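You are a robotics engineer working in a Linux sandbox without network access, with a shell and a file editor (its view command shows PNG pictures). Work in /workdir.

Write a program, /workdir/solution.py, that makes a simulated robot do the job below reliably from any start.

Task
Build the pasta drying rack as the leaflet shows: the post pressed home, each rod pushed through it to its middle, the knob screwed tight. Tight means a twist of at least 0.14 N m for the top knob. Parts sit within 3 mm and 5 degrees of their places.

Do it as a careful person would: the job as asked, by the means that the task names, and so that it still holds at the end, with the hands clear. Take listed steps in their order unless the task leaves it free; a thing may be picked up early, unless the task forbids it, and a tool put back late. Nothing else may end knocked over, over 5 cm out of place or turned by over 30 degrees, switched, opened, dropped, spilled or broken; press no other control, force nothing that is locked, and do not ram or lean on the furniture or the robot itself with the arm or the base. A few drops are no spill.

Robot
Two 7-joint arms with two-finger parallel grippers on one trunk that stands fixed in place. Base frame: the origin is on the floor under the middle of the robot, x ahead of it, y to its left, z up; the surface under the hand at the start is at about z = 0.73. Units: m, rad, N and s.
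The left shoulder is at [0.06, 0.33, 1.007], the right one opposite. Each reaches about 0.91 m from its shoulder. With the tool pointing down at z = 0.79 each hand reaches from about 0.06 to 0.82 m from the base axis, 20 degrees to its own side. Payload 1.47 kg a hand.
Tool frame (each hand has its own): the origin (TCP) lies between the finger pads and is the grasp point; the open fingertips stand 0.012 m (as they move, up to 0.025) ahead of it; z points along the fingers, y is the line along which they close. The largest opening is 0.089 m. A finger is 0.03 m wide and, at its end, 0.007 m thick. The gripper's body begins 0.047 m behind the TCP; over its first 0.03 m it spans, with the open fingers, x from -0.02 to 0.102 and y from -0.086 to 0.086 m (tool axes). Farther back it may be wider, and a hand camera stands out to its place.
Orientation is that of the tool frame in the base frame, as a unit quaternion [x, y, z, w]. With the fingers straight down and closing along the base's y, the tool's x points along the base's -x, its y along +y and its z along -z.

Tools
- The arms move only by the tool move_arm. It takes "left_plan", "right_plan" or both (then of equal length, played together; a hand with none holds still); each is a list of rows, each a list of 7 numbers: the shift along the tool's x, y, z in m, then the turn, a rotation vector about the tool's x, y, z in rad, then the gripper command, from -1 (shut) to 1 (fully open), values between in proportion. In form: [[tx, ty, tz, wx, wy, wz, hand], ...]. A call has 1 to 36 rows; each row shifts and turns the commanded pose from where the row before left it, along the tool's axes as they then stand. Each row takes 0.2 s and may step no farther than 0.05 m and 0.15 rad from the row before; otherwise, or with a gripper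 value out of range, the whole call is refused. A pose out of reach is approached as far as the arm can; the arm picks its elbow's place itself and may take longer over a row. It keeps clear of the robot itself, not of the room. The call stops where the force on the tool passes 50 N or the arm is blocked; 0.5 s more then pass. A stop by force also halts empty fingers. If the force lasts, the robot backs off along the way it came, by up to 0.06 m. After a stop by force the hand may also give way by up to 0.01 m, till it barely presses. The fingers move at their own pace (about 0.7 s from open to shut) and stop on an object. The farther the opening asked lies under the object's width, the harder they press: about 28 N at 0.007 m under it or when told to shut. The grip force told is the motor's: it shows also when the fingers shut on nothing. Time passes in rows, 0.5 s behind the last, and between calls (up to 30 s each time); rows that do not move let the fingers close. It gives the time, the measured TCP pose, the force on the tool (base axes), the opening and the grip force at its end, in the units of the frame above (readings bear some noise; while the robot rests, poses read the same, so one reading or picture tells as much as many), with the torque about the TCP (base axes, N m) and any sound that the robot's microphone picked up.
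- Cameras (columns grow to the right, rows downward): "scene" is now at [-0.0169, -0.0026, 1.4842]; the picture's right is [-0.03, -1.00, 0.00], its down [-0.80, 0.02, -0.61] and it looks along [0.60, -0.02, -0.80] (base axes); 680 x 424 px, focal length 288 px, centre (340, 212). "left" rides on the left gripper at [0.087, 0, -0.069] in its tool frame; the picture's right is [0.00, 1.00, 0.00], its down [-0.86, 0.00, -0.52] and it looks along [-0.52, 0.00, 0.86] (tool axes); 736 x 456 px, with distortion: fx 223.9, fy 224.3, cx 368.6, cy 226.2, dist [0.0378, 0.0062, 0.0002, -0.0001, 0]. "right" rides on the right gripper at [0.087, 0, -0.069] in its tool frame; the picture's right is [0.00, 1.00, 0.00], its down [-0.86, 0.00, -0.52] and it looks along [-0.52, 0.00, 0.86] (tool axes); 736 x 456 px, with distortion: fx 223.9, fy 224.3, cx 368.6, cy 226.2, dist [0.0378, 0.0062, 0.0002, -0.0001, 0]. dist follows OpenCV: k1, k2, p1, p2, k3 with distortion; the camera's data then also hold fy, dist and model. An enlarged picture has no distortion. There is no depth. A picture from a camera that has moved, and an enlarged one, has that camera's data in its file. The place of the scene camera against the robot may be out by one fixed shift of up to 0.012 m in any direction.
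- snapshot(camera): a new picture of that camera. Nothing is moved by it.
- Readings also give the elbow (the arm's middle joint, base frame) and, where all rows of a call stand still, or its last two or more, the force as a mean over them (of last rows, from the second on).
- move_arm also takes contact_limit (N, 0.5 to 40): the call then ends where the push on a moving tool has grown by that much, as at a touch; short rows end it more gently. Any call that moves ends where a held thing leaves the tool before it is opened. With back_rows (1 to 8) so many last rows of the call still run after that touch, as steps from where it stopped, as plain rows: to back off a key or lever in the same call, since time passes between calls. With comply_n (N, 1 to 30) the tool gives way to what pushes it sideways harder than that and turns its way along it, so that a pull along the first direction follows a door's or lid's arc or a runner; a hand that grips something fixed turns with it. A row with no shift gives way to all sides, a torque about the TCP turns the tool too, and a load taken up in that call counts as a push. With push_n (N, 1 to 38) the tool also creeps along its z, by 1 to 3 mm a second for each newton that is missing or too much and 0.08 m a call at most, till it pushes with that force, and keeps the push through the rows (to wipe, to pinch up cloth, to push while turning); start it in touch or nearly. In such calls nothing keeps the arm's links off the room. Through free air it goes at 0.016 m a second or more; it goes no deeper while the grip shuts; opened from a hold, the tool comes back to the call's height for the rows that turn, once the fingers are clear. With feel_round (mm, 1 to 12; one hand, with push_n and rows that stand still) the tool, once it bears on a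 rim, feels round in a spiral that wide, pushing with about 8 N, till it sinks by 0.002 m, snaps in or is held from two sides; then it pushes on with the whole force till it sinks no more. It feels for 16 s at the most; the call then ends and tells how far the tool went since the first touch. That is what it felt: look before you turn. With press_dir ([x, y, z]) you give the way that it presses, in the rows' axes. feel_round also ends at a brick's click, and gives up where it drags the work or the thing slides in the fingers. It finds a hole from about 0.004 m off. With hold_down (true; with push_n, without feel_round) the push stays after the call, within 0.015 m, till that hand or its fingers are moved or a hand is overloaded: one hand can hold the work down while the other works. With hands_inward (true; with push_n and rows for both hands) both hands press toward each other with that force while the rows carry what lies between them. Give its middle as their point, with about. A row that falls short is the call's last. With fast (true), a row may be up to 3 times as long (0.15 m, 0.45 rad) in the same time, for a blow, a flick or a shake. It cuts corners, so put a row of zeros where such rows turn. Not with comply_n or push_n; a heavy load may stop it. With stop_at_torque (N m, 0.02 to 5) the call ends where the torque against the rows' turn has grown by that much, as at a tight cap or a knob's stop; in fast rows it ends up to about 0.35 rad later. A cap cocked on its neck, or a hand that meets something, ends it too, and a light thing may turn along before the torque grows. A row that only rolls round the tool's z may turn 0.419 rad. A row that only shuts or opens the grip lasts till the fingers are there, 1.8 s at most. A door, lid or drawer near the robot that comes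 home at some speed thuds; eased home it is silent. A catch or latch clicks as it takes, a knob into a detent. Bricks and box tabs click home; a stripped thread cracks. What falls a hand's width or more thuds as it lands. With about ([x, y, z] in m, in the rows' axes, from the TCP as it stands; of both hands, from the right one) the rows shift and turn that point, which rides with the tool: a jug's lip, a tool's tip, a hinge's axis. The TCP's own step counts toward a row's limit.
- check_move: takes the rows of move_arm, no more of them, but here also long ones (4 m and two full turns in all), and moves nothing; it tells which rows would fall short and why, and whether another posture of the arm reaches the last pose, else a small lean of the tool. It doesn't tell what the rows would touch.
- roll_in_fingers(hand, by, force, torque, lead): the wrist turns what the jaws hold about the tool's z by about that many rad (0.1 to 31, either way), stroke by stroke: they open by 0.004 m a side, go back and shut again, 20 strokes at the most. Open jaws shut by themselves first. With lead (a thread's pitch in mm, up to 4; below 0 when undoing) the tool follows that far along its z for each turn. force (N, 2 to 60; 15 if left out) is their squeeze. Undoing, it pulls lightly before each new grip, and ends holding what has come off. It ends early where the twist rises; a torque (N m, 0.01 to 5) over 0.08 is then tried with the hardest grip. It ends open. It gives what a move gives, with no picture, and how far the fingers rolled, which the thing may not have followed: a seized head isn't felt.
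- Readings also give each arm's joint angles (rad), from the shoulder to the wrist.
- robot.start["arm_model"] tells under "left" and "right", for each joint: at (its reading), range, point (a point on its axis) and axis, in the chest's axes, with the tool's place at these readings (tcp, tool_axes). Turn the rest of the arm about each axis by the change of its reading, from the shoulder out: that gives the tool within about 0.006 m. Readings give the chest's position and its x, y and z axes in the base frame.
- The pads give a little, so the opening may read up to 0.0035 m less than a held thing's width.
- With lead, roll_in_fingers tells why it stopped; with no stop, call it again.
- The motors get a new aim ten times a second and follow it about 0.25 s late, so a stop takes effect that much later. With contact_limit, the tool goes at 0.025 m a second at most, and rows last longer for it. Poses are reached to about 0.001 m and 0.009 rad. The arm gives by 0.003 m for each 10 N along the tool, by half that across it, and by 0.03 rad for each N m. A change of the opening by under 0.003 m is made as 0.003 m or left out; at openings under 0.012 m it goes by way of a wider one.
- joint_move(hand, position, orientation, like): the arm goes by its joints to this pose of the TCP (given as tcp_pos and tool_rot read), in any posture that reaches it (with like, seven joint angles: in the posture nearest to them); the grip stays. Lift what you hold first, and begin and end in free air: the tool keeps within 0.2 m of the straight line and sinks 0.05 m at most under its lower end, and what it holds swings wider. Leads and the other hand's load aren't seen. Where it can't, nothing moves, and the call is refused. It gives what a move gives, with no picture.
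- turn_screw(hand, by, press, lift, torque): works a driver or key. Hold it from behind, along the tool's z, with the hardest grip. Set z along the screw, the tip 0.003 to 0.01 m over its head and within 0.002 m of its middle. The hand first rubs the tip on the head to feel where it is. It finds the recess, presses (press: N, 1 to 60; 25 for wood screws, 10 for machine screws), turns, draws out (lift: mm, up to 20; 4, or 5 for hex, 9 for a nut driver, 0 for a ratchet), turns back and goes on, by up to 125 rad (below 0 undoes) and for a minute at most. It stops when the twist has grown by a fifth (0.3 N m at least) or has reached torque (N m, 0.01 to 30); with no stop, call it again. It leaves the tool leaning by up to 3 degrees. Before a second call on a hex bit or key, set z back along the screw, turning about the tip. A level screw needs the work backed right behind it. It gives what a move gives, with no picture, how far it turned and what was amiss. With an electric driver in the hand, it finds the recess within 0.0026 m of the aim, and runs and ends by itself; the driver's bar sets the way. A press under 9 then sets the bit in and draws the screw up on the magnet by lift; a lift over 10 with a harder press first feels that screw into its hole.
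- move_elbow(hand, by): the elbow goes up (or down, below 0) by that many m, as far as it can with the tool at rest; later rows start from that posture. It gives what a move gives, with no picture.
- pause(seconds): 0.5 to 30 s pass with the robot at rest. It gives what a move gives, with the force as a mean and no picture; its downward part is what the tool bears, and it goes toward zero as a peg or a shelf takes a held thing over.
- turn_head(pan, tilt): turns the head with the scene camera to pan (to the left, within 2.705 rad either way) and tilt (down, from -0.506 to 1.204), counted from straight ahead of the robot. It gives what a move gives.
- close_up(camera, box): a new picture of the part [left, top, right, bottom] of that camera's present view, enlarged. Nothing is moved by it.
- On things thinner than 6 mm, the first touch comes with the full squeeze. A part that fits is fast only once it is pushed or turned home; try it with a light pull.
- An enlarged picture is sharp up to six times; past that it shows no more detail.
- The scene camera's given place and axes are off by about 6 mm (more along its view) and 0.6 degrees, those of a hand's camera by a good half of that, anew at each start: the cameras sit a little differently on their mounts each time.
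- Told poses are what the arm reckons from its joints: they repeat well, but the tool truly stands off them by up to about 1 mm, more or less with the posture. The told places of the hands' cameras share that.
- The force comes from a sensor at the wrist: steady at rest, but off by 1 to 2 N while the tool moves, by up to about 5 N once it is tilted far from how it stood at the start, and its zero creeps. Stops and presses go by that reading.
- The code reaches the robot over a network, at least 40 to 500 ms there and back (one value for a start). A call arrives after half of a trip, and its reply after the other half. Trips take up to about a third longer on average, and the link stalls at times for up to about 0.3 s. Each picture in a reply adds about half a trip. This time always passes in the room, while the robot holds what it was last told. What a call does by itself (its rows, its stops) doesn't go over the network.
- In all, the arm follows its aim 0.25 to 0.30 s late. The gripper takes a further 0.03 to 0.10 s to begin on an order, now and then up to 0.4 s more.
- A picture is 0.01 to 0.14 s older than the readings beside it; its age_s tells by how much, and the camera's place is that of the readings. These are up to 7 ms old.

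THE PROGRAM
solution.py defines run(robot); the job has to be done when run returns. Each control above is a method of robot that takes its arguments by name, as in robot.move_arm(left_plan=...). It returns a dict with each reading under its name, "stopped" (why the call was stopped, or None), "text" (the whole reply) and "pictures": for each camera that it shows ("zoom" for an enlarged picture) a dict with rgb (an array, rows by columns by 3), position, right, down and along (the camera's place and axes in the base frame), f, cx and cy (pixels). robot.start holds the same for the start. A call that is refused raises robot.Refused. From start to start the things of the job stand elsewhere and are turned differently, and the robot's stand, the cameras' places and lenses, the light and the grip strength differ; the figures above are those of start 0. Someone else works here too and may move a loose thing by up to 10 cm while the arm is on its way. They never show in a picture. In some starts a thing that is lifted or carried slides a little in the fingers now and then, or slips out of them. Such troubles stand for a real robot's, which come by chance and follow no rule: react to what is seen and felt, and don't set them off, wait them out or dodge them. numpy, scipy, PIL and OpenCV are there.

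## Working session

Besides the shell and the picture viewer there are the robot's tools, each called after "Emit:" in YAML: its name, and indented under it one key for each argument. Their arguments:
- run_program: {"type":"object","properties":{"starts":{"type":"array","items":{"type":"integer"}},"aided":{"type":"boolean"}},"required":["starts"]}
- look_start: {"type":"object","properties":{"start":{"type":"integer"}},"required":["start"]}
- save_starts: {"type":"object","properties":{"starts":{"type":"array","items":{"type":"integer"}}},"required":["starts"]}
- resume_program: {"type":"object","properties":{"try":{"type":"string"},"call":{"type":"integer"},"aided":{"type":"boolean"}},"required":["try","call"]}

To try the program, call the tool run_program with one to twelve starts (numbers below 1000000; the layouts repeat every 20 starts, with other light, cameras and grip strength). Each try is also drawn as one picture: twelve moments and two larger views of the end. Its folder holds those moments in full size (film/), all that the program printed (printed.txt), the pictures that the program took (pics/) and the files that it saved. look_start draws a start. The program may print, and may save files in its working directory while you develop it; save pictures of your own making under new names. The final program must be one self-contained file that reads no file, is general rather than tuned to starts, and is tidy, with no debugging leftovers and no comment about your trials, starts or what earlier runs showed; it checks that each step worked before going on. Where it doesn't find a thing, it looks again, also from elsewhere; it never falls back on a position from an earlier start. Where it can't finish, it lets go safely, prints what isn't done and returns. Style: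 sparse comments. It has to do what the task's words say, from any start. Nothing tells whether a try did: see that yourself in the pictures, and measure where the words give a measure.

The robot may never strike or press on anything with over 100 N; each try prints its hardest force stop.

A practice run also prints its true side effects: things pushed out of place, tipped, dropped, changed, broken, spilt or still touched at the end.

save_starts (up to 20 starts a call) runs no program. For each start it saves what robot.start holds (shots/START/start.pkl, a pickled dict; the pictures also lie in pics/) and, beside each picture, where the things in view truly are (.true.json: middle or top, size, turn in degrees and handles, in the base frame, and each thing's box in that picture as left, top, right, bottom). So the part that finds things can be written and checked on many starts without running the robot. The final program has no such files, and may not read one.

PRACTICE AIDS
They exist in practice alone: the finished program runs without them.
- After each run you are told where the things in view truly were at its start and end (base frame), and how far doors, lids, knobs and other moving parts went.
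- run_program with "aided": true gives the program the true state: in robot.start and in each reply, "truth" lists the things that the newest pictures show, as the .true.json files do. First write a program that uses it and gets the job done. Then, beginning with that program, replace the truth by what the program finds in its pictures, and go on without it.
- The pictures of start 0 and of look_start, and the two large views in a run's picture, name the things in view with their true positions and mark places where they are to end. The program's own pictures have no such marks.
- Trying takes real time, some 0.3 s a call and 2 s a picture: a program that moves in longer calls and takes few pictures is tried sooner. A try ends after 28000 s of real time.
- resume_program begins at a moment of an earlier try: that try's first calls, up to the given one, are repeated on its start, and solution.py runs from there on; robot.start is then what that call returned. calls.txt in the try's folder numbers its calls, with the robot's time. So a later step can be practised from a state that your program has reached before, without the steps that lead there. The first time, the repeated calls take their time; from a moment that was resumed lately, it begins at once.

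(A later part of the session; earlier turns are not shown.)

View /workdir/m.png

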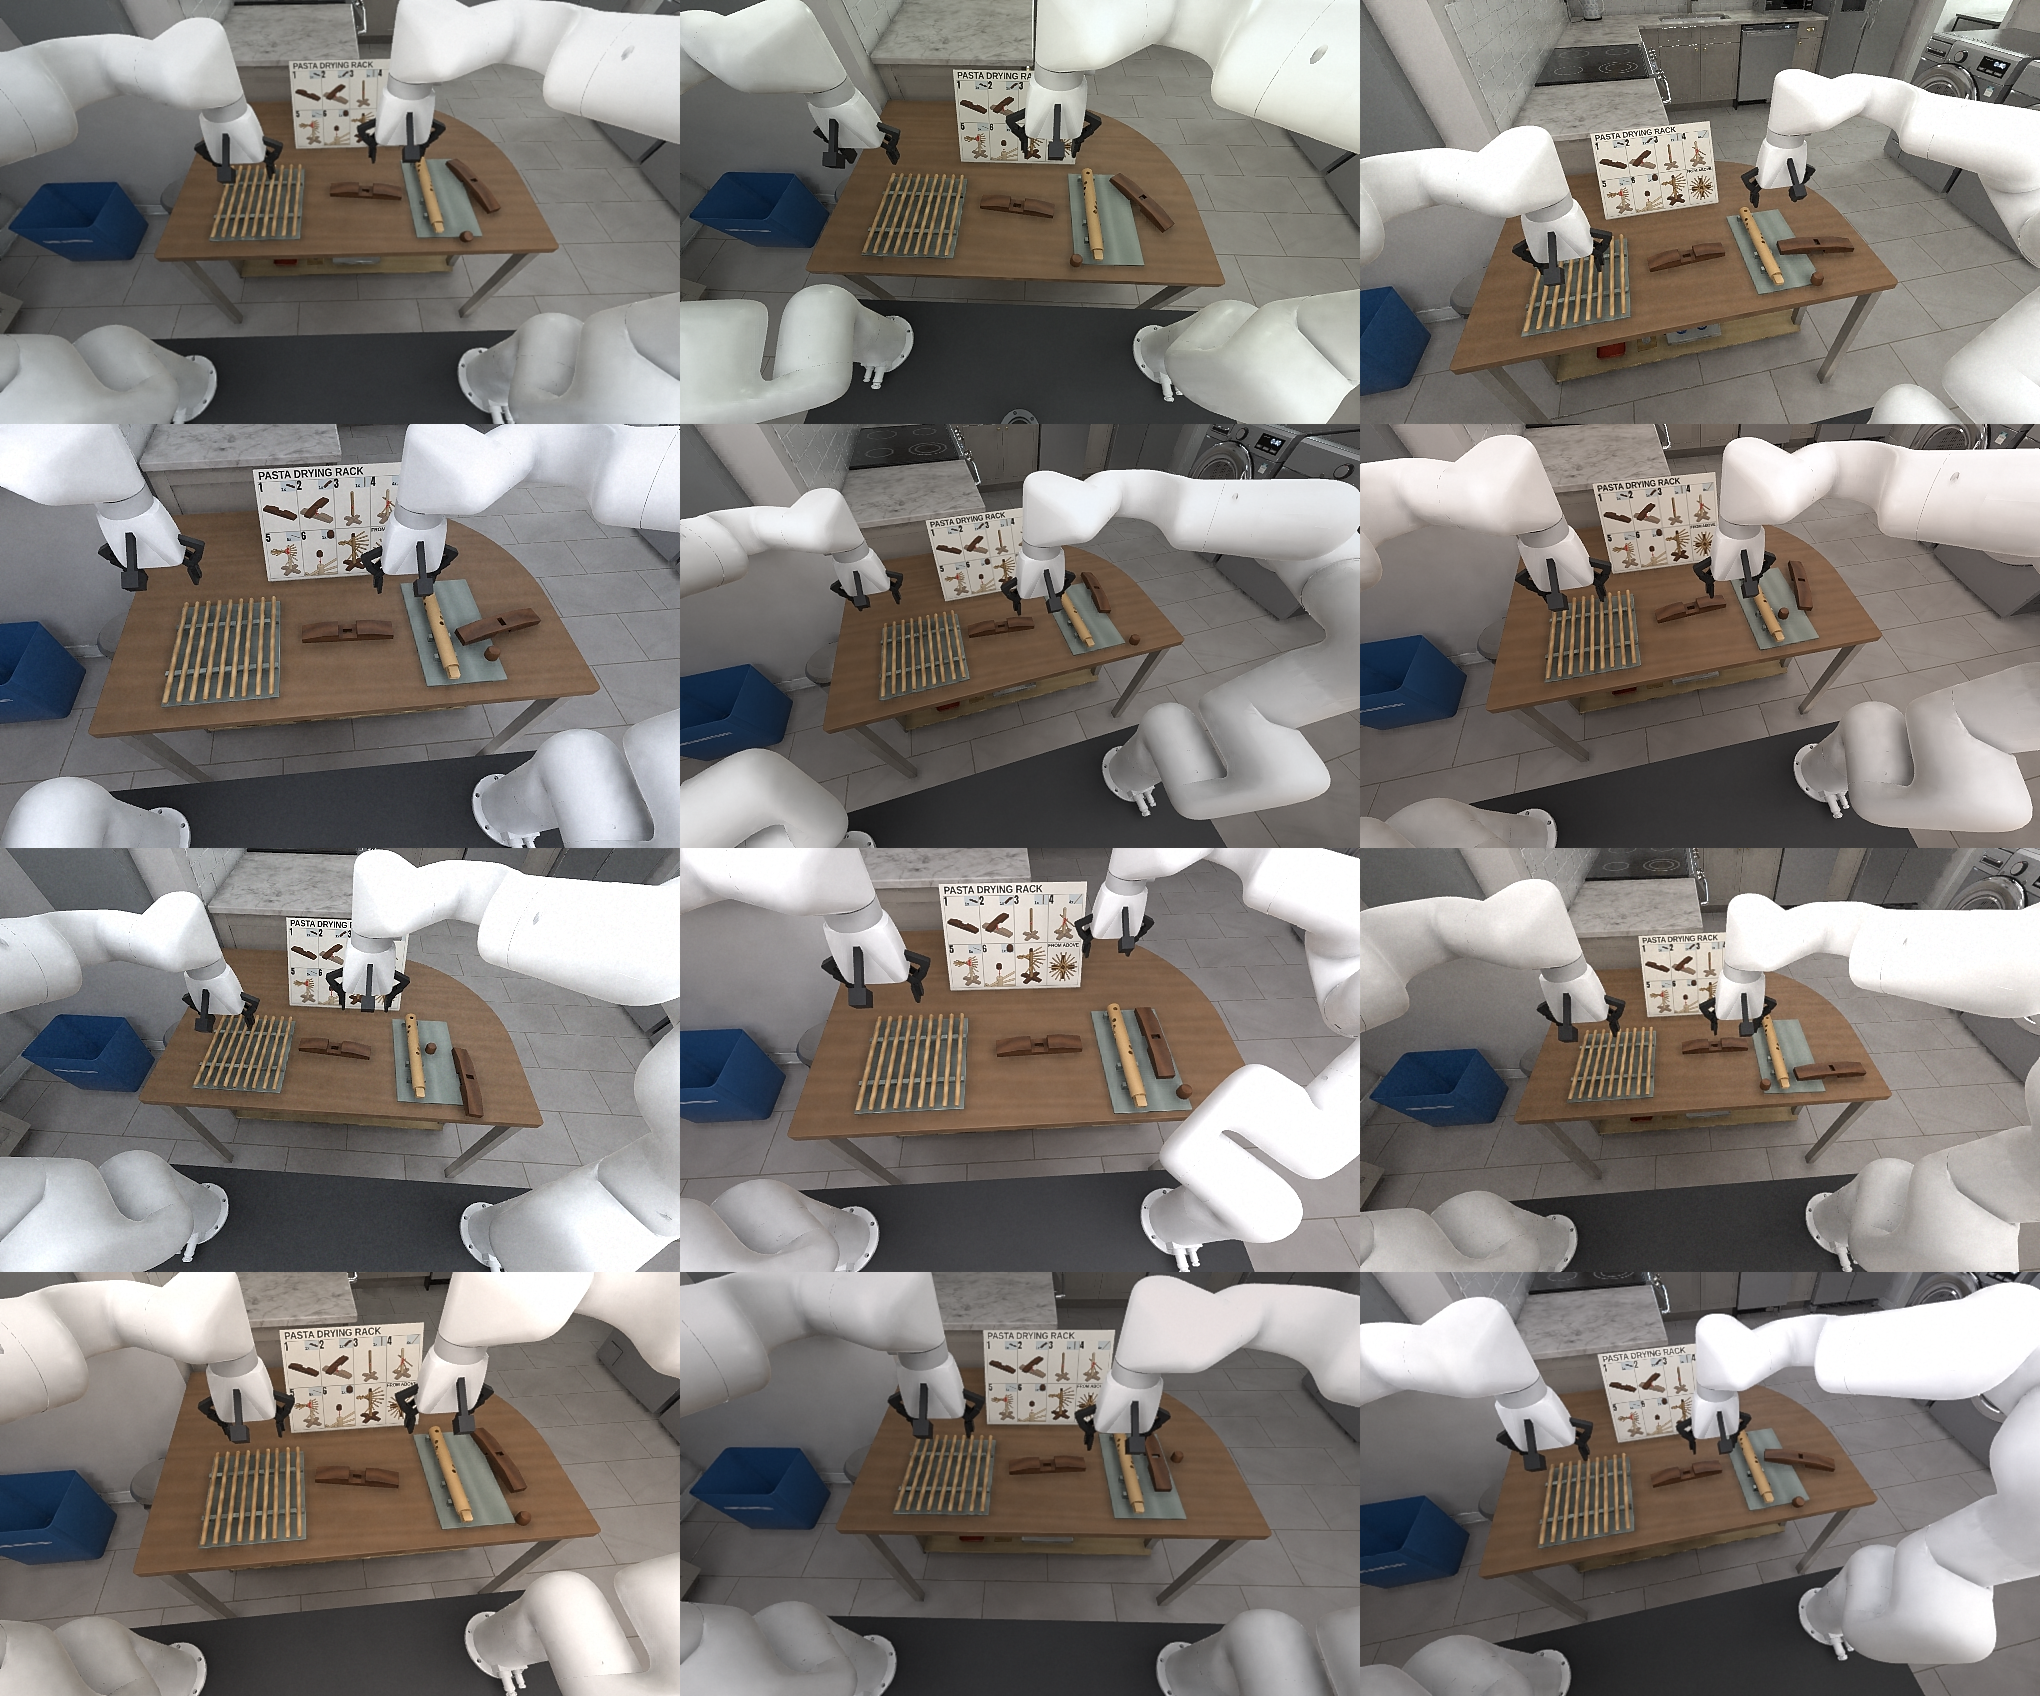

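```bash
cd /workdir; cat > solution.py <<'EOF'
import numpy as np
from PIL import Image
def run(robot):
    def save(r,n):
        Image.fromarray(r['pictures']['zoom']['rgb']).save(n+'.png')
        print(n,{k:(v if k!='rgb' else v.shape) for k,v in r['pictures']['zoom'].items()})
    r=robot.close_up(camera='scene',box=[252,28,412,148]); save(r,'leaf')
    print(r['text']); print(r.keys())
    r=robot.close_up(camera='scene',box=[255,45,335,95]); save(r,'leaf1')
    r=robot.close_up(camera='scene',box=[330,45,410,95]); save(r,'leaf2')
    r=robot.close_up(camera='scene',box=[255,92,335,142]); save(r,'leaf3')
    r=robot.close_up(camera='scene',box=[330,92,410,142]); save(r,'leaf4')
    r=robot.close_up(camera='scene',box=[400,145,530,275]); save(r,'post')
    r=robot.close_up(camera='scene',box=[305,170,415,230]); save(r,'foot')
    r=robot.close_up(camera='scene',box=[165,155,305,275]); save(r,'rods')
    r=robot.move_arm(left_plan=[[0,0,0,0,0,0,1]])
    print(r['text']); print(r.keys(), r['pictures'].keys())
    r=robot.check_move(left_plan=[[0,0,0.1,0,0,0,1],[-0.6,0,0,0,0,0,1]])
    print(r)
    print([m for m in dir(robot) if not m.startswith('_')])
EOF
```

```text
(no output)
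```

Emit:
run_program:
  starts: [7]
  aided: true

```text
start 7: the program ran to its end; ended at 4 s after 10 calls; force stops 0; side effects: none; picture: runs/002_start7/film.png
truly, at the start (base frame, m): lower rack foot middle [0.52, -0.096, 0.745], turned -89.0 degrees; notched cross foot middle [0.516, -0.421, 0.753], turned -90.0 degrees; drying rod middle [0.49, 0.364, 0.754], turned 0.0 degrees; drying rod middle [0.49, 0.334, 0.754], turned 0.0 degrees; drying rod middle [0.49, 0.304, 0.754], turned 0.0 degrees; drying rod middle [0.49, 0.274, 0.754], turned 0.0 degrees; drying rod middle [0.49, 0.244, 0.754], turned 0.0 degrees; drying rod middle [0.49, 0.214, 0.754], turned 0.0 degrees; drying rod middle [0.49, 0.186, 0.754], turned 0.0 degrees; drying rod middle [0.49, 0.154, 0.754], turned 0.0 degrees; drying rod middle [0.49, 0.124, 0.754], turned 0.0 degrees; drilled post middle [0.479, -0.328, 0.762], turned -90.0 degrees; top knob middle [0.349, -0.452, 0.753], turned -105.0 degrees; post board middle [0.476, -0.366, 0.744], turned -90.0 degrees; rod board middle [0.49, 0.245, 0.741], turned -90.0 degrees; pasta rack leaflet middle [0.854, -0.044, 0.863], turned -91.0 degrees
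truly, at the end (base frame, m): lower rack foot middle [0.52, -0.096, 0.745], turned -89.0 degrees; notched cross foot middle [0.516, -0.421, 0.753], turned -90.0 degrees; drying rod middle [0.49, 0.364, 0.754], turned 0.0 degrees; drying rod middle [0.49, 0.334, 0.754], turned 0.0 degrees; drying rod middle [0.49, 0.304, 0.754], turned 0.0 degrees; drying rod middle [0.49, 0.274, 0.754], turned 0.0 degrees; drying rod middle [0.49, 0.244, 0.754], turned 0.0 degrees; drying rod middle [0.49, 0.214, 0.754], turned 0.0 degrees; drying rod middle [0.49, 0.186, 0.754], turned 0.0 degrees; drying rod middle [0.49, 0.154, 0.754], turned 0.0 degrees; drying rod middle [0.49, 0.124, 0.754], turned 0.0 degrees; drilled post middle [0.479, -0.328, 0.762], turned -90.0 degrees; top knob middle [0.349, -0.452, 0.753], turned -105.0 degrees; post board middle [0.476, -0.366, 0.744], turned -90.0 degrees; rod board middle [0.49, 0.245, 0.741], turned -90.0 degrees; pasta rack leaflet middle [0.854, -0.044, 0.863], turned -91.0 degrees
osture reaches the last pose from here)', 'left hand would fall short': 'row 2 (row 2: the arm is stretched; short by 0.279 m and 0.0 rad; no clear posture reaches the last pose from here)', 'truth': [{'name': 'lower rack foot', 'centre': [0.52, -0.096, 0.745], 'size': [0.24, 0.046, 0.03], 'yaw': -89.0, 'tilt': 0, 'foot_top_z': [0.73, 0.76]}, {'name': 'notched cross foot', 'centre': [0.516, -0.421, 0.753], 'size': [0.046, 0.24, 0.03], 'yaw': -90.0, 'tilt': 0, 'foot_top_z': [0.738, 0.768]}, {'name': 'drying rod', 'centre': [0.49, 0.364, 0.754], 'size': [0.3, 0.012, 0.012], 'yaw': 0.0, 'tilt': 11, 'foot_top_z': [0.747, 0.761]}, {'name': 'drying rod', 'centre': [0.49, 0.334, 0.754], 'size': [0.3, 0.012, 0.012], 'yaw': 0.0, 'tilt': 11, 'foot_top_z': [0.747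, 0.761]}, {'name': 'drying rod', 'centre': [0.49, 0.304, 0.754], 'size': [0.3, 0.012, 0.012], 'yaw': 0.0, 'tilt': 11, 'foot_top_z': [0.747, 0.761]}, {'name': 'drying rod', 'centre': [0.49, 0.274, 0.754], 'size': [0.3, 0.012, 0.012], 'yaw': 0.0, 'tilt': 11, 'foot_top_z': [0.747, 0.761]}, {'name': 'drying rod', 'centre': [0.49, 0.244, 0.754], 'size': [0.3, 0.012, 0.012], 'yaw': 0.0, 'tilt': 11, 'foot_top_z': [0.747, 0.761]}, {'name': 'drying rod', 'centre': [0.49, 0.214, 0.754], 'size': [0.3, 0.012, 0.012], 'yaw': 0.0, 'tilt': 11, 'foot_top_z': [0.747, 0.761]}, {'name': 'drying rod', 'centre': [0.49, 0.186, 0.754], 'size': [0.3, 0.012, 0.012], 'yaw': 0.0, 'tilt': 11, 'foot_top_z': [0.747, 0.761]}, {'name': 'drying rod', 'centre': [0.49, 0.154, 0.754], 'size': [0.3, 0.012, 0.012], 'yaw': 0.0, 'tilt': 11, 'foot_top_z': [0.747, 0.761]}, {'name': 'drying rod', 'centre': [0.49, 0.124, 0.754], 'size': [0.3, 0.012, 0.012], 'yaw': 0.0, 'tilt': 11, 'foot_top_z': [0.747, 0.761]}, {'name': 'drilled post', 'centre': [0.479, -0.328, 0.762], 'size': [0.036, 0.036, 0.34], 'yaw': -90.0, 'tilt': 90, 'foot_top_z': [0.741, 0.782]}, {'name': 'top knob', 'centre': [0.349, -0.452, 0.753], 'size': [0.033, 0.033, 0.03], 'yaw': -105.0, 'tilt': 0, 'foot_top_z': [0.738, 0.768]}, {'name': 'post board', 'centre': [0.476, -0.366, 0.744], 'size': [0.2, 0.34, 0.028], 'yaw': -90.0, 'tilt': 0, 'foot_top_z': [0.73, 0.758]}, {'name': 'rod board', 'centre': [0.49, 0.245, 0.741], 'size': [0.274, 0.3, 0.022], 'yaw': -90.0, 'tilt': 0, 'foot_top_z': [0.73, 0.752]}, {'name': 'pasta rack leaflet', 'centre': [0.854, -0.044, 0.863], 'size': [0.42, 0.193, 0.265], 'yaw': -91.0, 'tilt': 0, 'foot_top_z': [0.73, 0.995]}], 'pictures': {}}
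['Refused', 'start']
```

```bash
cd /workdir/runs/002_start7; ls -R . | head -60; cut -c1-400 printed.txt | head -60; cat calls.txt
```

```text
.:
calls.txt
film
film.png
foot.png
leaf.png
leaf1.png
leaf2.png
leaf3.png
leaf4.png
pics
post.png
printed.txt
rods.png
solution.py

./film:
00_0s.png
01_0s.png
02_0s.png
03_0s.png
04_0s.png
05_0s.png
06_4s.png
07_4s.png
08_4s.png
09_4s.png
10_4s.png
11_4s.png

./pics:
000_left.json
000_left.png
000_right.json
000_right.png
000_scene.json
000_scene.png
001_zoom.json
001_zoom.png
002_zoom.json
002_zoom.png
003_zoom.json
003_zoom.png
004_zoom.json
004_zoom.png
005_zoom.json
005_zoom.png
006_zoom.json
006_zoom.png
007_zoom.json
007_zoom.png
008_zoom.json
008_zoom.png
leaf {'position': array([-0.0215, -0.0046,  1.4791]), 'right': array([-0.0571, -0.9984,  0.    ]), 'down': array([-0.8307,  0.0475, -0.5547]), 'along': array([ 0.5538, -0.0317, -0.832 ]), 'f': 1143.3, 'cx': 368.3, 'cy': 650.1, 'age_s': 0.044, 'rgb': (424, 680, 3)}
3.53 times; it has an f, cx and cy of its own
dict_keys(['stopped', 'text', '3.53 times; it has an f, cx and cy of its own', 'truth', 'pictures'])
leaf1 {'position': array([-0.0215, -0.0046,  1.4791]), 'right': array([-0.0571, -0.9984,  0.    ]), 'down': array([-0.8307,  0.0475, -0.5548]), 'along': array([ 0.5538, -0.0317, -0.832 ]), 'f': 2744.0, 'cx': 721.6, 'cy': 1416.2, 'age_s': 0.035, 'rgb': (424, 680, 3)}
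leaf2 {'position': array([-0.0215, -0.0046,  1.4791]), 'right': array([-0.0571, -0.9984,  0.    ]), 'down': array([-0.8307,  0.0475, -0.5547]), 'along': array([ 0.5538, -0.0317, -0.832 ]), 'f': 2744.0, 'cx': 85.6, 'cy': 1416.2, 'age_s': 0.036, 'rgb': (424, 680, 3)}
leaf3 {'position': array([-0.0215, -0.0046,  1.4791]), 'right': array([-0.0571, -0.9984,  0.    ]), 'down': array([-0.8307,  0.0475, -0.5547]), 'along': array([ 0.5538, -0.0317, -0.832 ]), 'f': 2744.0, 'cx': 721.6, 'cy': 1017.6, 'age_s': 0.037, 'rgb': (424, 680, 3)}
leaf4 {'position': array([-0.0215, -0.0046,  1.4791]), 'right': array([-0.0571, -0.9984,  0.    ]), 'down': array([-0.8307,  0.0475, -0.5547]), 'along': array([ 0.5538, -0.0317, -0.832 ]), 'f': 2744.0, 'cx': 85.6, 'cy': 1017.6, 'age_s': 0.028, 'rgb': (424, 680, 3)}
post {'position': array([-0.0215, -0.0046,  1.4791]), 'right': array([-0.0571, -0.9984,  0.    ]), 'down': array([-0.8307,  0.0475, -0.5547]), 'along': array([ 0.5538, -0.0317, -0.832 ]), 'f': 1055.4, 'cx': -67.7, 'cy': 218.5, 'age_s': 0.053, 'rgb': (424, 680, 3)}
foot {'position': array([-0.0215, -0.0046,  1.4791]), 'right': array([-0.0571, -0.9984,  0.    ]), 'down': array([-0.8307,  0.0475, -0.5547]), 'along': array([ 0.5538, -0.0317, -0.832 ]), 'f': 2000.3, 'cx': 216.4, 'cy': 286.2, 'age_s': 0.02, 'rgb': (424, 680, 3)}
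rods {'position': array([-0.0215, -0.0046,  1.4791]), 'right': array([-0.0571, -0.9984,  0.    ]), 'down': array([-0.8307,  0.0475, -0.5547]), 'along': array([ 0.5538, -0.0317, -0.832 ]), 'f': 1143.3, 'cx': 711.0, 'cy': 201.4, 'age_s': 0.038, 'rgb': (424, 680, 3)}
t: 4.1
left_tcp_pos: [0.4188, 0.1972, 1.0629]
left_tool_rot: [0.001, 1.0, 0.0, 0.0]
left_contact_force: [0.0, -0.1, 0.0]
left_mean force: [0.02, 0.0, -0.02]
left_wrist_torque: [0.02, 0.0, 0.0]
left_opening: 0.0888
left_finger_force: 0.1
left_joint angles: [0.667, -0.34, -0.262, 2.096, -0.089, 1.377, -2.707]
left_elbow: [0.029, 0.3721, 1.2998]
right_tcp_pos: [0.6053, -0.2492, 0.9963]
right_tool_rot: [0.0, 1.0, 0.0, 0.001]
right_contact_force: [-0.1, 0.0, -0.1]
right_mean force: [-0.02, -0.01, -0.02]
right_wrist_torque: [0.0, -0.01, 0.0]
right_opening: 0.0888
right_finger_force: 0.0
right_joint angles: [-0.878, 0.819, 1.517, 1.578, -0.817, 1.525, -2.482]
right_elbow: [0.238, -0.463, 1.2052]
left joints allow a turn about the tool's z of: [0.349, -6.283]
chest position: [-0.0002, -0.0, 1.007]
chest axes: [[1.0, 0.0, 0.0], [0.0, 1.0, 0.0], [0.0, 0.0, 1.0]]
head pan, tilt: [-0.058, 0.983]
dict_keys(['stopped', 'text', 't', 'left_tcp_pos', 'left_tool_rot', 'left_contact_force', 'left_mean force', 'left_wrist_torque', 'left_opening', 'left_finger_force', 'left_joint angles', 'left_elbow', 'right_tcp_pos', 'right_tool_rot', 'right_contact_force', 'right_mean force', 'right_wrist_torque', 'right_opening', 'right_finger_force', 'right_joint angles', 'right_elbow', "left joints allow a t
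{'stopped': None, 'text': 'left hand would fall short: row 2 (row 2: the arm is stretched; short by 0.279 m and 0.0 rad; no clear posture reaches the last pose from here)', 'left hand would fall short': 'row 2 (row 2: the arm is stretched; short by 0.279 m and 0.0 rad; no clear posture reaches the last pose from here)', 'truth': [{'name': 'lower rack foot', 'centre': [0.52, -0.096, 0.745], 'size':
['Refused', 'start']
1 0.1 s close_up
2 0.5 s close_up
3 0.9 s close_up
4 1.3 s close_up
5 1.7 s close_up
6 2.1 s close_up
7 2.5 s close_up
8 3.0 s close_up
9 4.1 s move_arm
10 4.3 s check_move
```

```bash
cd /workdir; cat > mont.py <<'EOF'
import sys
from PIL import Image
def mont(files,cols,out='/workdir/m.png',scale=1):
    ims=[Image.open(f).convert('RGB') for f in files]
    ims=[i.resize((int(i.width*scale),int(i.height*scale)),Image.LANCZOS) for i in ims]
    w=max(i.width for i in ims);h=max(i.height for i in ims)
    W=Image.new('RGB',(w*cols,h*((len(ims)+cols-1)//cols)))
    for k,i in enumerate(ims): W.paste(i,((k%cols)*w,(k//cols)*h))
    W.save(out)
if __name__=='__main__':
    mont(sys.argv[3:],int(sys.argv[1]),scale=float(sys.argv[2]))
EOF
cd runs/002_start7; python3 ../../mont.py 2 1 leaf1.png leaf2.png leaf3.png leaf4.png post.png foot.png
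```

```text
(no output)
```

View /workdir/m.png

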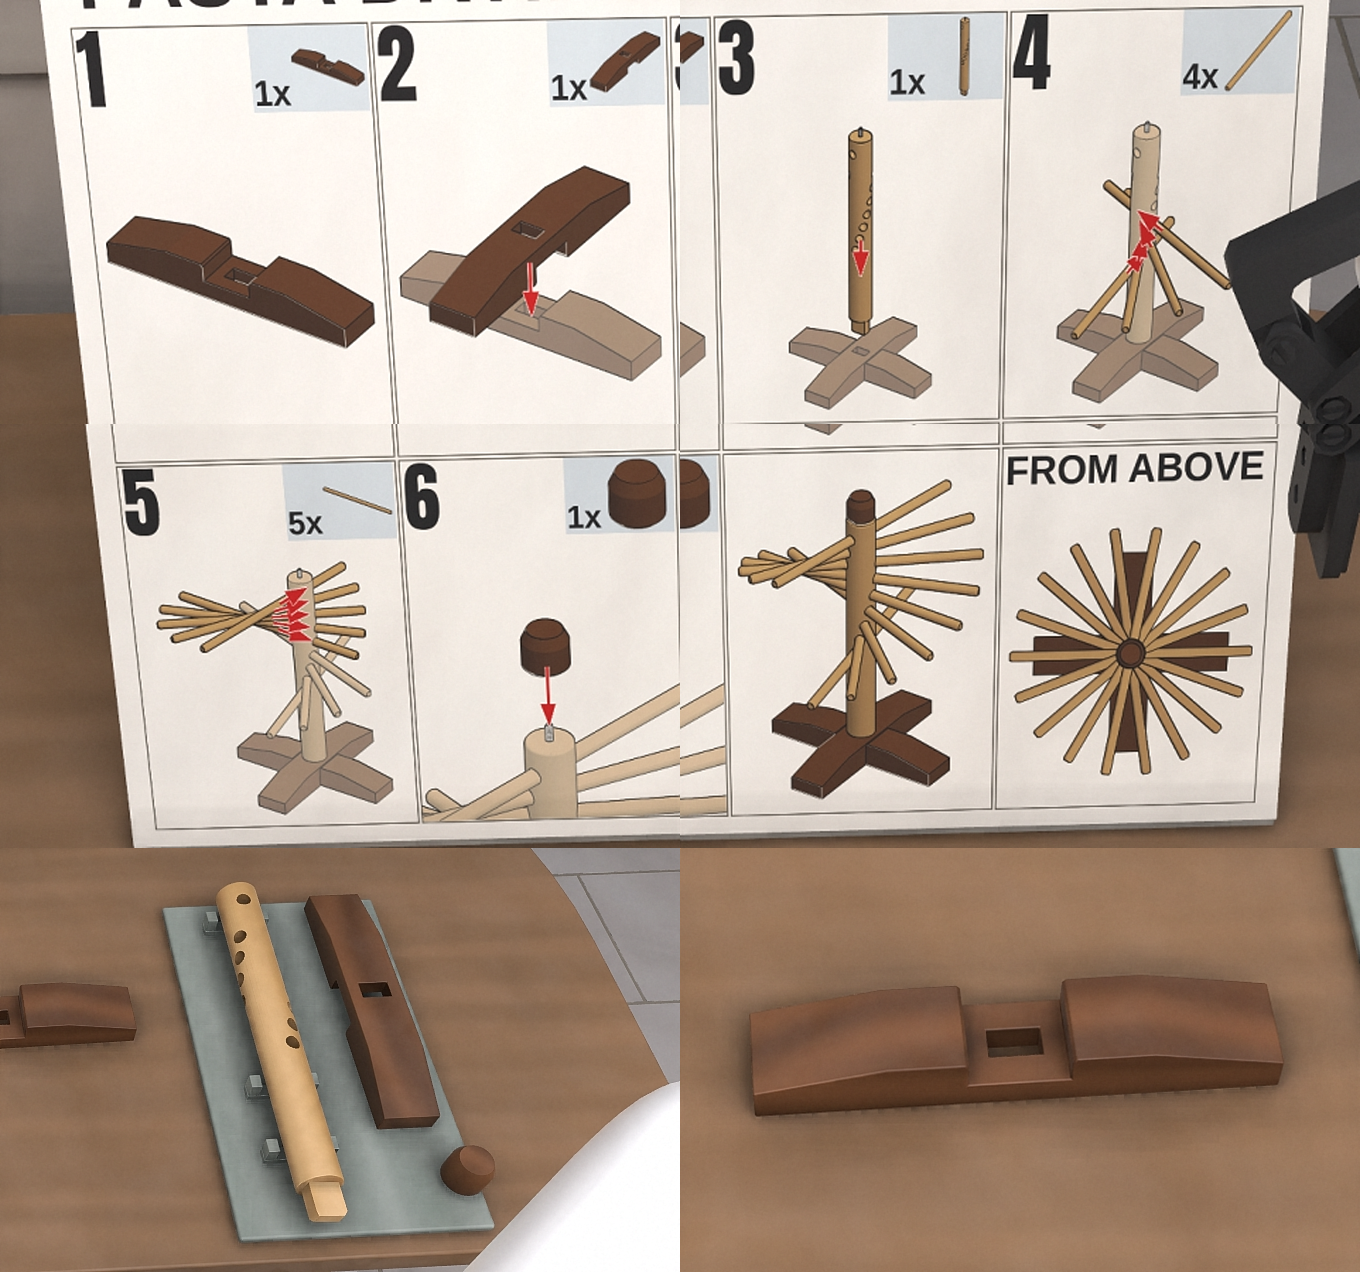

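```bash
cd /workdir; mkdir -p dev; cat > dev/lib0.py <<'EOF'
import numpy as np, pickle, time
from scipy.spatial.transform import Rotation as Rot
from PIL import Image
def rv(w): return Rot.from_rotvec(np.asarray(w,float)).as_matrix()
def logr(R): return Rot.from_matrix(R).as_rotvec()
def rz(a): return rv([0,0,a])
DOWN=np.diag([-1.,1,-1])
class B:
    def __init__(s,robot):
        s.r=robot; s.last=robot.start; s.g={'left':1,'right':1}; s.log=[]
    def pose(s,h):
        return np.array(s.last[h+'_tcp_pos']),Rot.from_quat(s.last[h+'_tool_rot']).as_matrix()
    def rows(s,h,p,R,step=0.04,turn=0.12,n=None):
        p0,R0=s.pose(h); p=np.asarray(p,float)
        w=logr(R0.T@R)
        n=n or max(1,int(np.ceil(max(np.linalg.norm(p-p0)/step,np.linalg.norm(w)/turn))))
        return [[*map(float,(R0@rv(w*k/n)).T@(p-p0)/n),*map(float,w/n),s.g[h]] for k in range(n)]
    def go(s,h,p,R=None,step=0.04,turn=0.12,tail=0,**kw):
        if R is None: R=s.pose(h)[1]
        rows=s.rows(h,p,R,step,turn)+[[0]*6+[s.g[h]]]*tail
        for i in range(0,len(rows),36):
            s.last=s.r.move_arm(**{h+'_plan':rows[i:i+36]},**kw)
            if s.last['stopped']: break
        p1,R1=s.pose(h)
        print(h,'t',s.last['t'],'p',p1,'err',np.round((p1-p)*1000,1),np.round(logr(R1@R.T),4),'F',s.last[h+'_contact_force'],'T',s.last[h+'_wrist_torque'],'op',s.last[h+'_opening'],s.last['stopped'] or '',s.last[h+'_joint angles'])
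        return s.last
    def grip(s,h,g):
        s.g[h]=g
        s.last=s.r.move_arm(**{h+'_plan':[[0]*6+[g]]})
        print(h,'grip',g,s.last[h+'_opening'],s.last[h+'_finger_force'],s.last[h+'_contact_force'])
    def keep(s,name,pic):
        d=dict(pic); d['state']={k:v for k,v in s.last.items() if k not in('pictures','text','arm_model')}
        pickle.dump(d,open(name+'.pkl','wb')); Image.fromarray(pic['rgb']).save(name+'.png')
        return pic
    def snap(s,c,name):
        return s.keep(name,s.r.snapshot(camera=c)['pictures'][c])
    def zoom(s,c,name,u,v,w):
        W,H=(680,424) if c=='scene' else (736,456)
        h=w*H/W
        l=min(max(u-w/2,0),W-w);t=min(max(v-h/2,0),H-h)
        return s.keep(name,s.r.close_up(camera=c,box=[float(l),float(t),float(l+w),float(t+h)])['pictures']['zoom'])
    def truth(s,name):
        return [t for t in s.r.start['truth'] if t['name']==name]
def proj(pic,X):
    d=np.asarray(X,float)-pic['position']
    x=d@pic['right']/(d@pic['along']);y=d@pic['down']/(d@pic['along'])
    if 'dist' in pic:
        k1,k2,p1,p2,k3=pic['dist'];r2=x*x+y*y;k=1+k1*r2+k2*r2*r2+k3*r2**3
        x,y=x*k+2*p1*x*y+p2*(r2+2*x*x),y*k+p1*(r2+2*y*y)+2*p2*x*y
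    return np.stack([pic['cx']+pic['f']*x,pic['cy']+pic.get('fy',pic['f'])*y],-1)
EOF
cat dev/lib0.py > solution.py; cat >> solution.py <<'EOF'
def run(robot):
    b=B(robot)
    def look(h,name,X,w,pic):
        u,v=proj(pic,X); b.zoom(h,name,u,v,w)
    post=np.array(b.truth('drilled post')[0]['centre']); foot=np.array(b.truth('lower rack foot')[0]['centre'])
    cross=np.array(b.truth('notched cross foot')[0]['centre']); knob=np.array(b.truth('top knob')[0]['centre'])
    rods=[np.array(t['centre']) for t in b.truth('drying rod')]
    for i,dx in enumerate([-0.16,-0.04,0.06,0.14]):
        b.go('right',post+[dx+0.03,0,0.09],DOWN)
        pic=b.snap('right',f'post{i}')
        look('right',f'postz{i}',post+[dx,0,0.01],245,pic)
    b.go('right',[post[0]+0.14,post[1],0.9],DOWN)
    b.go('right',[foot[0]+0.06,foot[1],0.82],DOWN)
    pic=b.snap('right','foot0'); look('right','footz0',foot,180,pic)
    b.go('right',[cross[0]+0.06,cross[1],0.83],DOWN)
    pic=b.snap('right','cross0'); look('right','crossz0',cross,180,pic)
    b.go('right',[knob[0]+0.0,knob[1],0.82],DOWN)
    pic=b.snap('right','knob0'); look('right','knobz0',knob,123,pic)
    b.go('left',rods[8]+[-0.12,0,0.06],DOWN)
    pic=b.snap('left','rod0'); look('left','rodz0',rods[8]+[-0.14,0,0],123,pic); look('left','rodz1',rods[8]+[-0.07,0,0],160,pic)
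    b.snap('scene','scene1')
EOF
```

```text
(no output)
```

Emit:
run_program:
  starts: [7]
  aided: true

```text
start 7: the program ran to its end; ended at 26 s after 27 calls; force stops 0; side effects: none; picture: runs/003_start7/film.png
truly, at the start (base frame, m): lower rack foot middle [0.52, -0.096, 0.745], turned -89.0 degrees; notched cross foot middle [0.516, -0.421, 0.753], turned -90.0 degrees; drying rod middle [0.49, 0.364, 0.754], turned 0.0 degrees; drying rod middle [0.49, 0.334, 0.754], turned 0.0 degrees; drying rod middle [0.49, 0.304, 0.754], turned 0.0 degrees; drying rod middle [0.49, 0.274, 0.754], turned 0.0 degrees; drying rod middle [0.49, 0.244, 0.754], turned 0.0 degrees; drying rod middle [0.49, 0.214, 0.754], turned 0.0 degrees; drying rod middle [0.49, 0.186, 0.754], turned 0.0 degrees; drying rod middle [0.49, 0.154, 0.754], turned 0.0 degrees; drying rod middle [0.49, 0.124, 0.754], turned 0.0 degrees; drilled post middle [0.479, -0.328, 0.762], turned -90.0 degrees; top knob middle [0.349, -0.452, 0.753], turned -105.0 degrees; post board middle [0.476, -0.366, 0.744], turned -90.0 degrees; rod board middle [0.49, 0.245, 0.741], turned -90.0 degrees; pasta rack leaflet middle [0.854, -0.044, 0.863], turned -91.0 degrees
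truly, at the end (base frame, m): lower rack foot middle [0.52, -0.096, 0.745], turned -89.0 degrees; notched cross foot middle [0.516, -0.421, 0.753], turned -90.0 degrees; drying rod middle [0.49, 0.364, 0.754], turned 0.0 degrees; drying rod middle [0.49, 0.334, 0.754], turned 0.0 degrees; drying rod middle [0.49, 0.304, 0.754], turned 0.0 degrees; drying rod middle [0.49, 0.274, 0.754], turned 0.0 degrees; drying rod middle [0.49, 0.244, 0.754], turned 0.0 degrees; drying rod middle [0.49, 0.214, 0.754], turned 0.0 degrees; drying rod middle [0.49, 0.186, 0.754], turned 0.0 degrees; drying rod middle [0.49, 0.154, 0.754], turned 0.0 degrees; drying rod middle [0.49, 0.124, 0.754], turned 0.0 degrees; drilled post middle [0.479, -0.328, 0.762], turned -90.0 degrees; top knob middle [0.349, -0.452, 0.753], turned -105.0 degrees; post board middle [0.476, -0.366, 0.744], turned -90.0 degrees; rod board middle [0.49, 0.245, 0.741], turned -90.0 degrees
right t 2.2 p [ 0.3485 -0.3286  0.8523] err [-0.5 -0.6  0.3] [ 0.002 -0.006 -0.002] F [0.1, 0.0, 0.0] T [-0.01, 0.02, 0.0] op 0.0888  [-1.957, 1.094, 1.967, 2.742, -1.03, 1.274, -2.339]
right t 4.5 p [ 0.4698 -0.3274  0.8512] err [ 0.8  0.6 -0.8] [-0.002  0.008 -0.002] F [0.3, -0.3, 0.4] T [0.03, 0.04, 0.0] op 0.0888  [-1.508, 0.934, 1.658, 2.335, -1.028, 1.208, -2.388]
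right t 6.7 p [ 0.569  -0.3269  0.8518] err [ 0.   1.1 -0.2] [0.    0.    0.008] F [0.5, 0.0, 0.2] T [0.0, 0.04, 0.0] op 0.0888  [-1.162, 0.955, 1.44, 1.967, -1.025, 1.244, -2.477]
right t 8.9 p [ 0.6489 -0.3288  0.8525] err [-0.1 -0.8  0.5] [ 0.002  0.002 -0.002] F [0.2, 0.3, 0.3] T [-0.03, 0.02, 0.0] op 0.0888  [-0.895, 1.044, 1.312, 1.607, -1.033, 1.328, -2.564]
right t 10.8 p [ 0.6185 -0.3279  0.8995] err [-0.5  0.1 -0.5] [ 0.    -0.006 -0.002] F [0.0, -0.1, 0.1] T [0.02, 0.01, -0.01] op 0.0888  [-1.014, 0.958, 1.429, 1.712, -0.972, 1.372, -2.546]
right t 13.6 p [ 0.5798 -0.0964  0.8201] err [-0.2 -0.4  0.1] [-0.002  0.002  0.006] F [0.1, -0.1, 0.3] T [0.01, 0.01, 0.0] op 0.0888  [-0.517, 1.035, 1.269, 1.721, -1.052, 1.237, -2.117]
right t 17.7 p [ 0.5749 -0.42    0.8305] err [-1.1  1.   0.5] [-0.002  0.    -0.004] F [0.2, -0.2, 0.0] T [0.02, 0.02, 0.0] op 0.0888  [-1.281, 0.998, 1.381, 1.923, -1.072, 1.229, -2.639]
right t 21.2 p [ 0.3491 -0.4534  0.8192] err [ 0.1 -1.4 -0.8] [-0.002  0.    -0.004] F [0.4, 0.3, 0.2] T [-0.04, 0.07, 0.01] op 0.0888  [-2.231, 1.007, 1.78, 2.683, -1.127, 1.159, -2.719]
left t 24.1 p [0.3701 0.1238 0.8137] err [ 0.1 -0.2 -0.3] [ 0.002  0.002 -0.002] F [0.1, -0.1, 0.1] T [0.01, 0.02, 0.0] op 0.0888  [0.747, -0.037, -0.161, 2.587, -0.012, 0.593, -2.546]
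```

```bash
cd /workdir/runs/003*; cat printed.txt; python3 ../../mont.py 2 1 postz0.png postz1.png postz2.png postz3.png footz0.png crossz0.png rodz0.png knobz0.png
```

```text
right t 2.2 p [ 0.3485 -0.3286  0.8523] err [-0.5 -0.6  0.3] [ 0.002 -0.006 -0.002] F [0.1, 0.0, 0.0] T [-0.01, 0.02, 0.0] op 0.0888  [-1.957, 1.094, 1.967, 2.742, -1.03, 1.274, -2.339]
right t 4.5 p [ 0.4698 -0.3274  0.8512] err [ 0.8  0.6 -0.8] [-0.002  0.008 -0.002] F [0.3, -0.3, 0.4] T [0.03, 0.04, 0.0] op 0.0888  [-1.508, 0.934, 1.658, 2.335, -1.028, 1.208, -2.388]
right t 6.7 p [ 0.569  -0.3269  0.8518] err [ 0.   1.1 -0.2] [0.    0.    0.008] F [0.5, 0.0, 0.2] T [0.0, 0.04, 0.0] op 0.0888  [-1.162, 0.955, 1.44, 1.967, -1.025, 1.244, -2.477]
right t 8.9 p [ 0.6489 -0.3288  0.8525] err [-0.1 -0.8  0.5] [ 0.002  0.002 -0.002] F [0.2, 0.3, 0.3] T [-0.03, 0.02, 0.0] op 0.0888  [-0.895, 1.044, 1.312, 1.607, -1.033, 1.328, -2.564]
right t 10.8 p [ 0.6185 -0.3279  0.8995] err [-0.5  0.1 -0.5] [ 0.    -0.006 -0.002] F [0.0, -0.1, 0.1] T [0.02, 0.01, -0.01] op 0.0888  [-1.014, 0.958, 1.429, 1.712, -0.972, 1.372, -2.546]
right t 13.6 p [ 0.5798 -0.0964  0.8201] err [-0.2 -0.4  0.1] [-0.002  0.002  0.006] F [0.1, -0.1, 0.3] T [0.01, 0.01, 0.0] op 0.0888  [-0.517, 1.035, 1.269, 1.721, -1.052, 1.237, -2.117]
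right t 17.7 p [ 0.5749 -0.42    0.8305] err [-1.1  1.   0.5] [-0.002  0.    -0.004] F [0.2, -0.2, 0.0] T [0.02, 0.02, 0.0] op 0.0888  [-1.281, 0.998, 1.381, 1.923, -1.072, 1.229, -2.639]
right t 21.2 p [ 0.3491 -0.4534  0.8192] err [ 0.1 -1.4 -0.8] [-0.002  0.    -0.004] F [0.4, 0.3, 0.2] T [-0.04, 0.07, 0.01] op 0.0888  [-2.231, 1.007, 1.78, 2.683, -1.127, 1.159, -2.719]
left t 24.1 p [0.3701 0.1238 0.8137] err [ 0.1 -0.2 -0.3] [ 0.002  0.002 -0.002] F [0.1, -0.1, 0.1] T [0.01, 0.02, 0.0] op 0.0888  [0.747, -0.037, -0.161, 2.587, -0.012, 0.593, -2.546]
```

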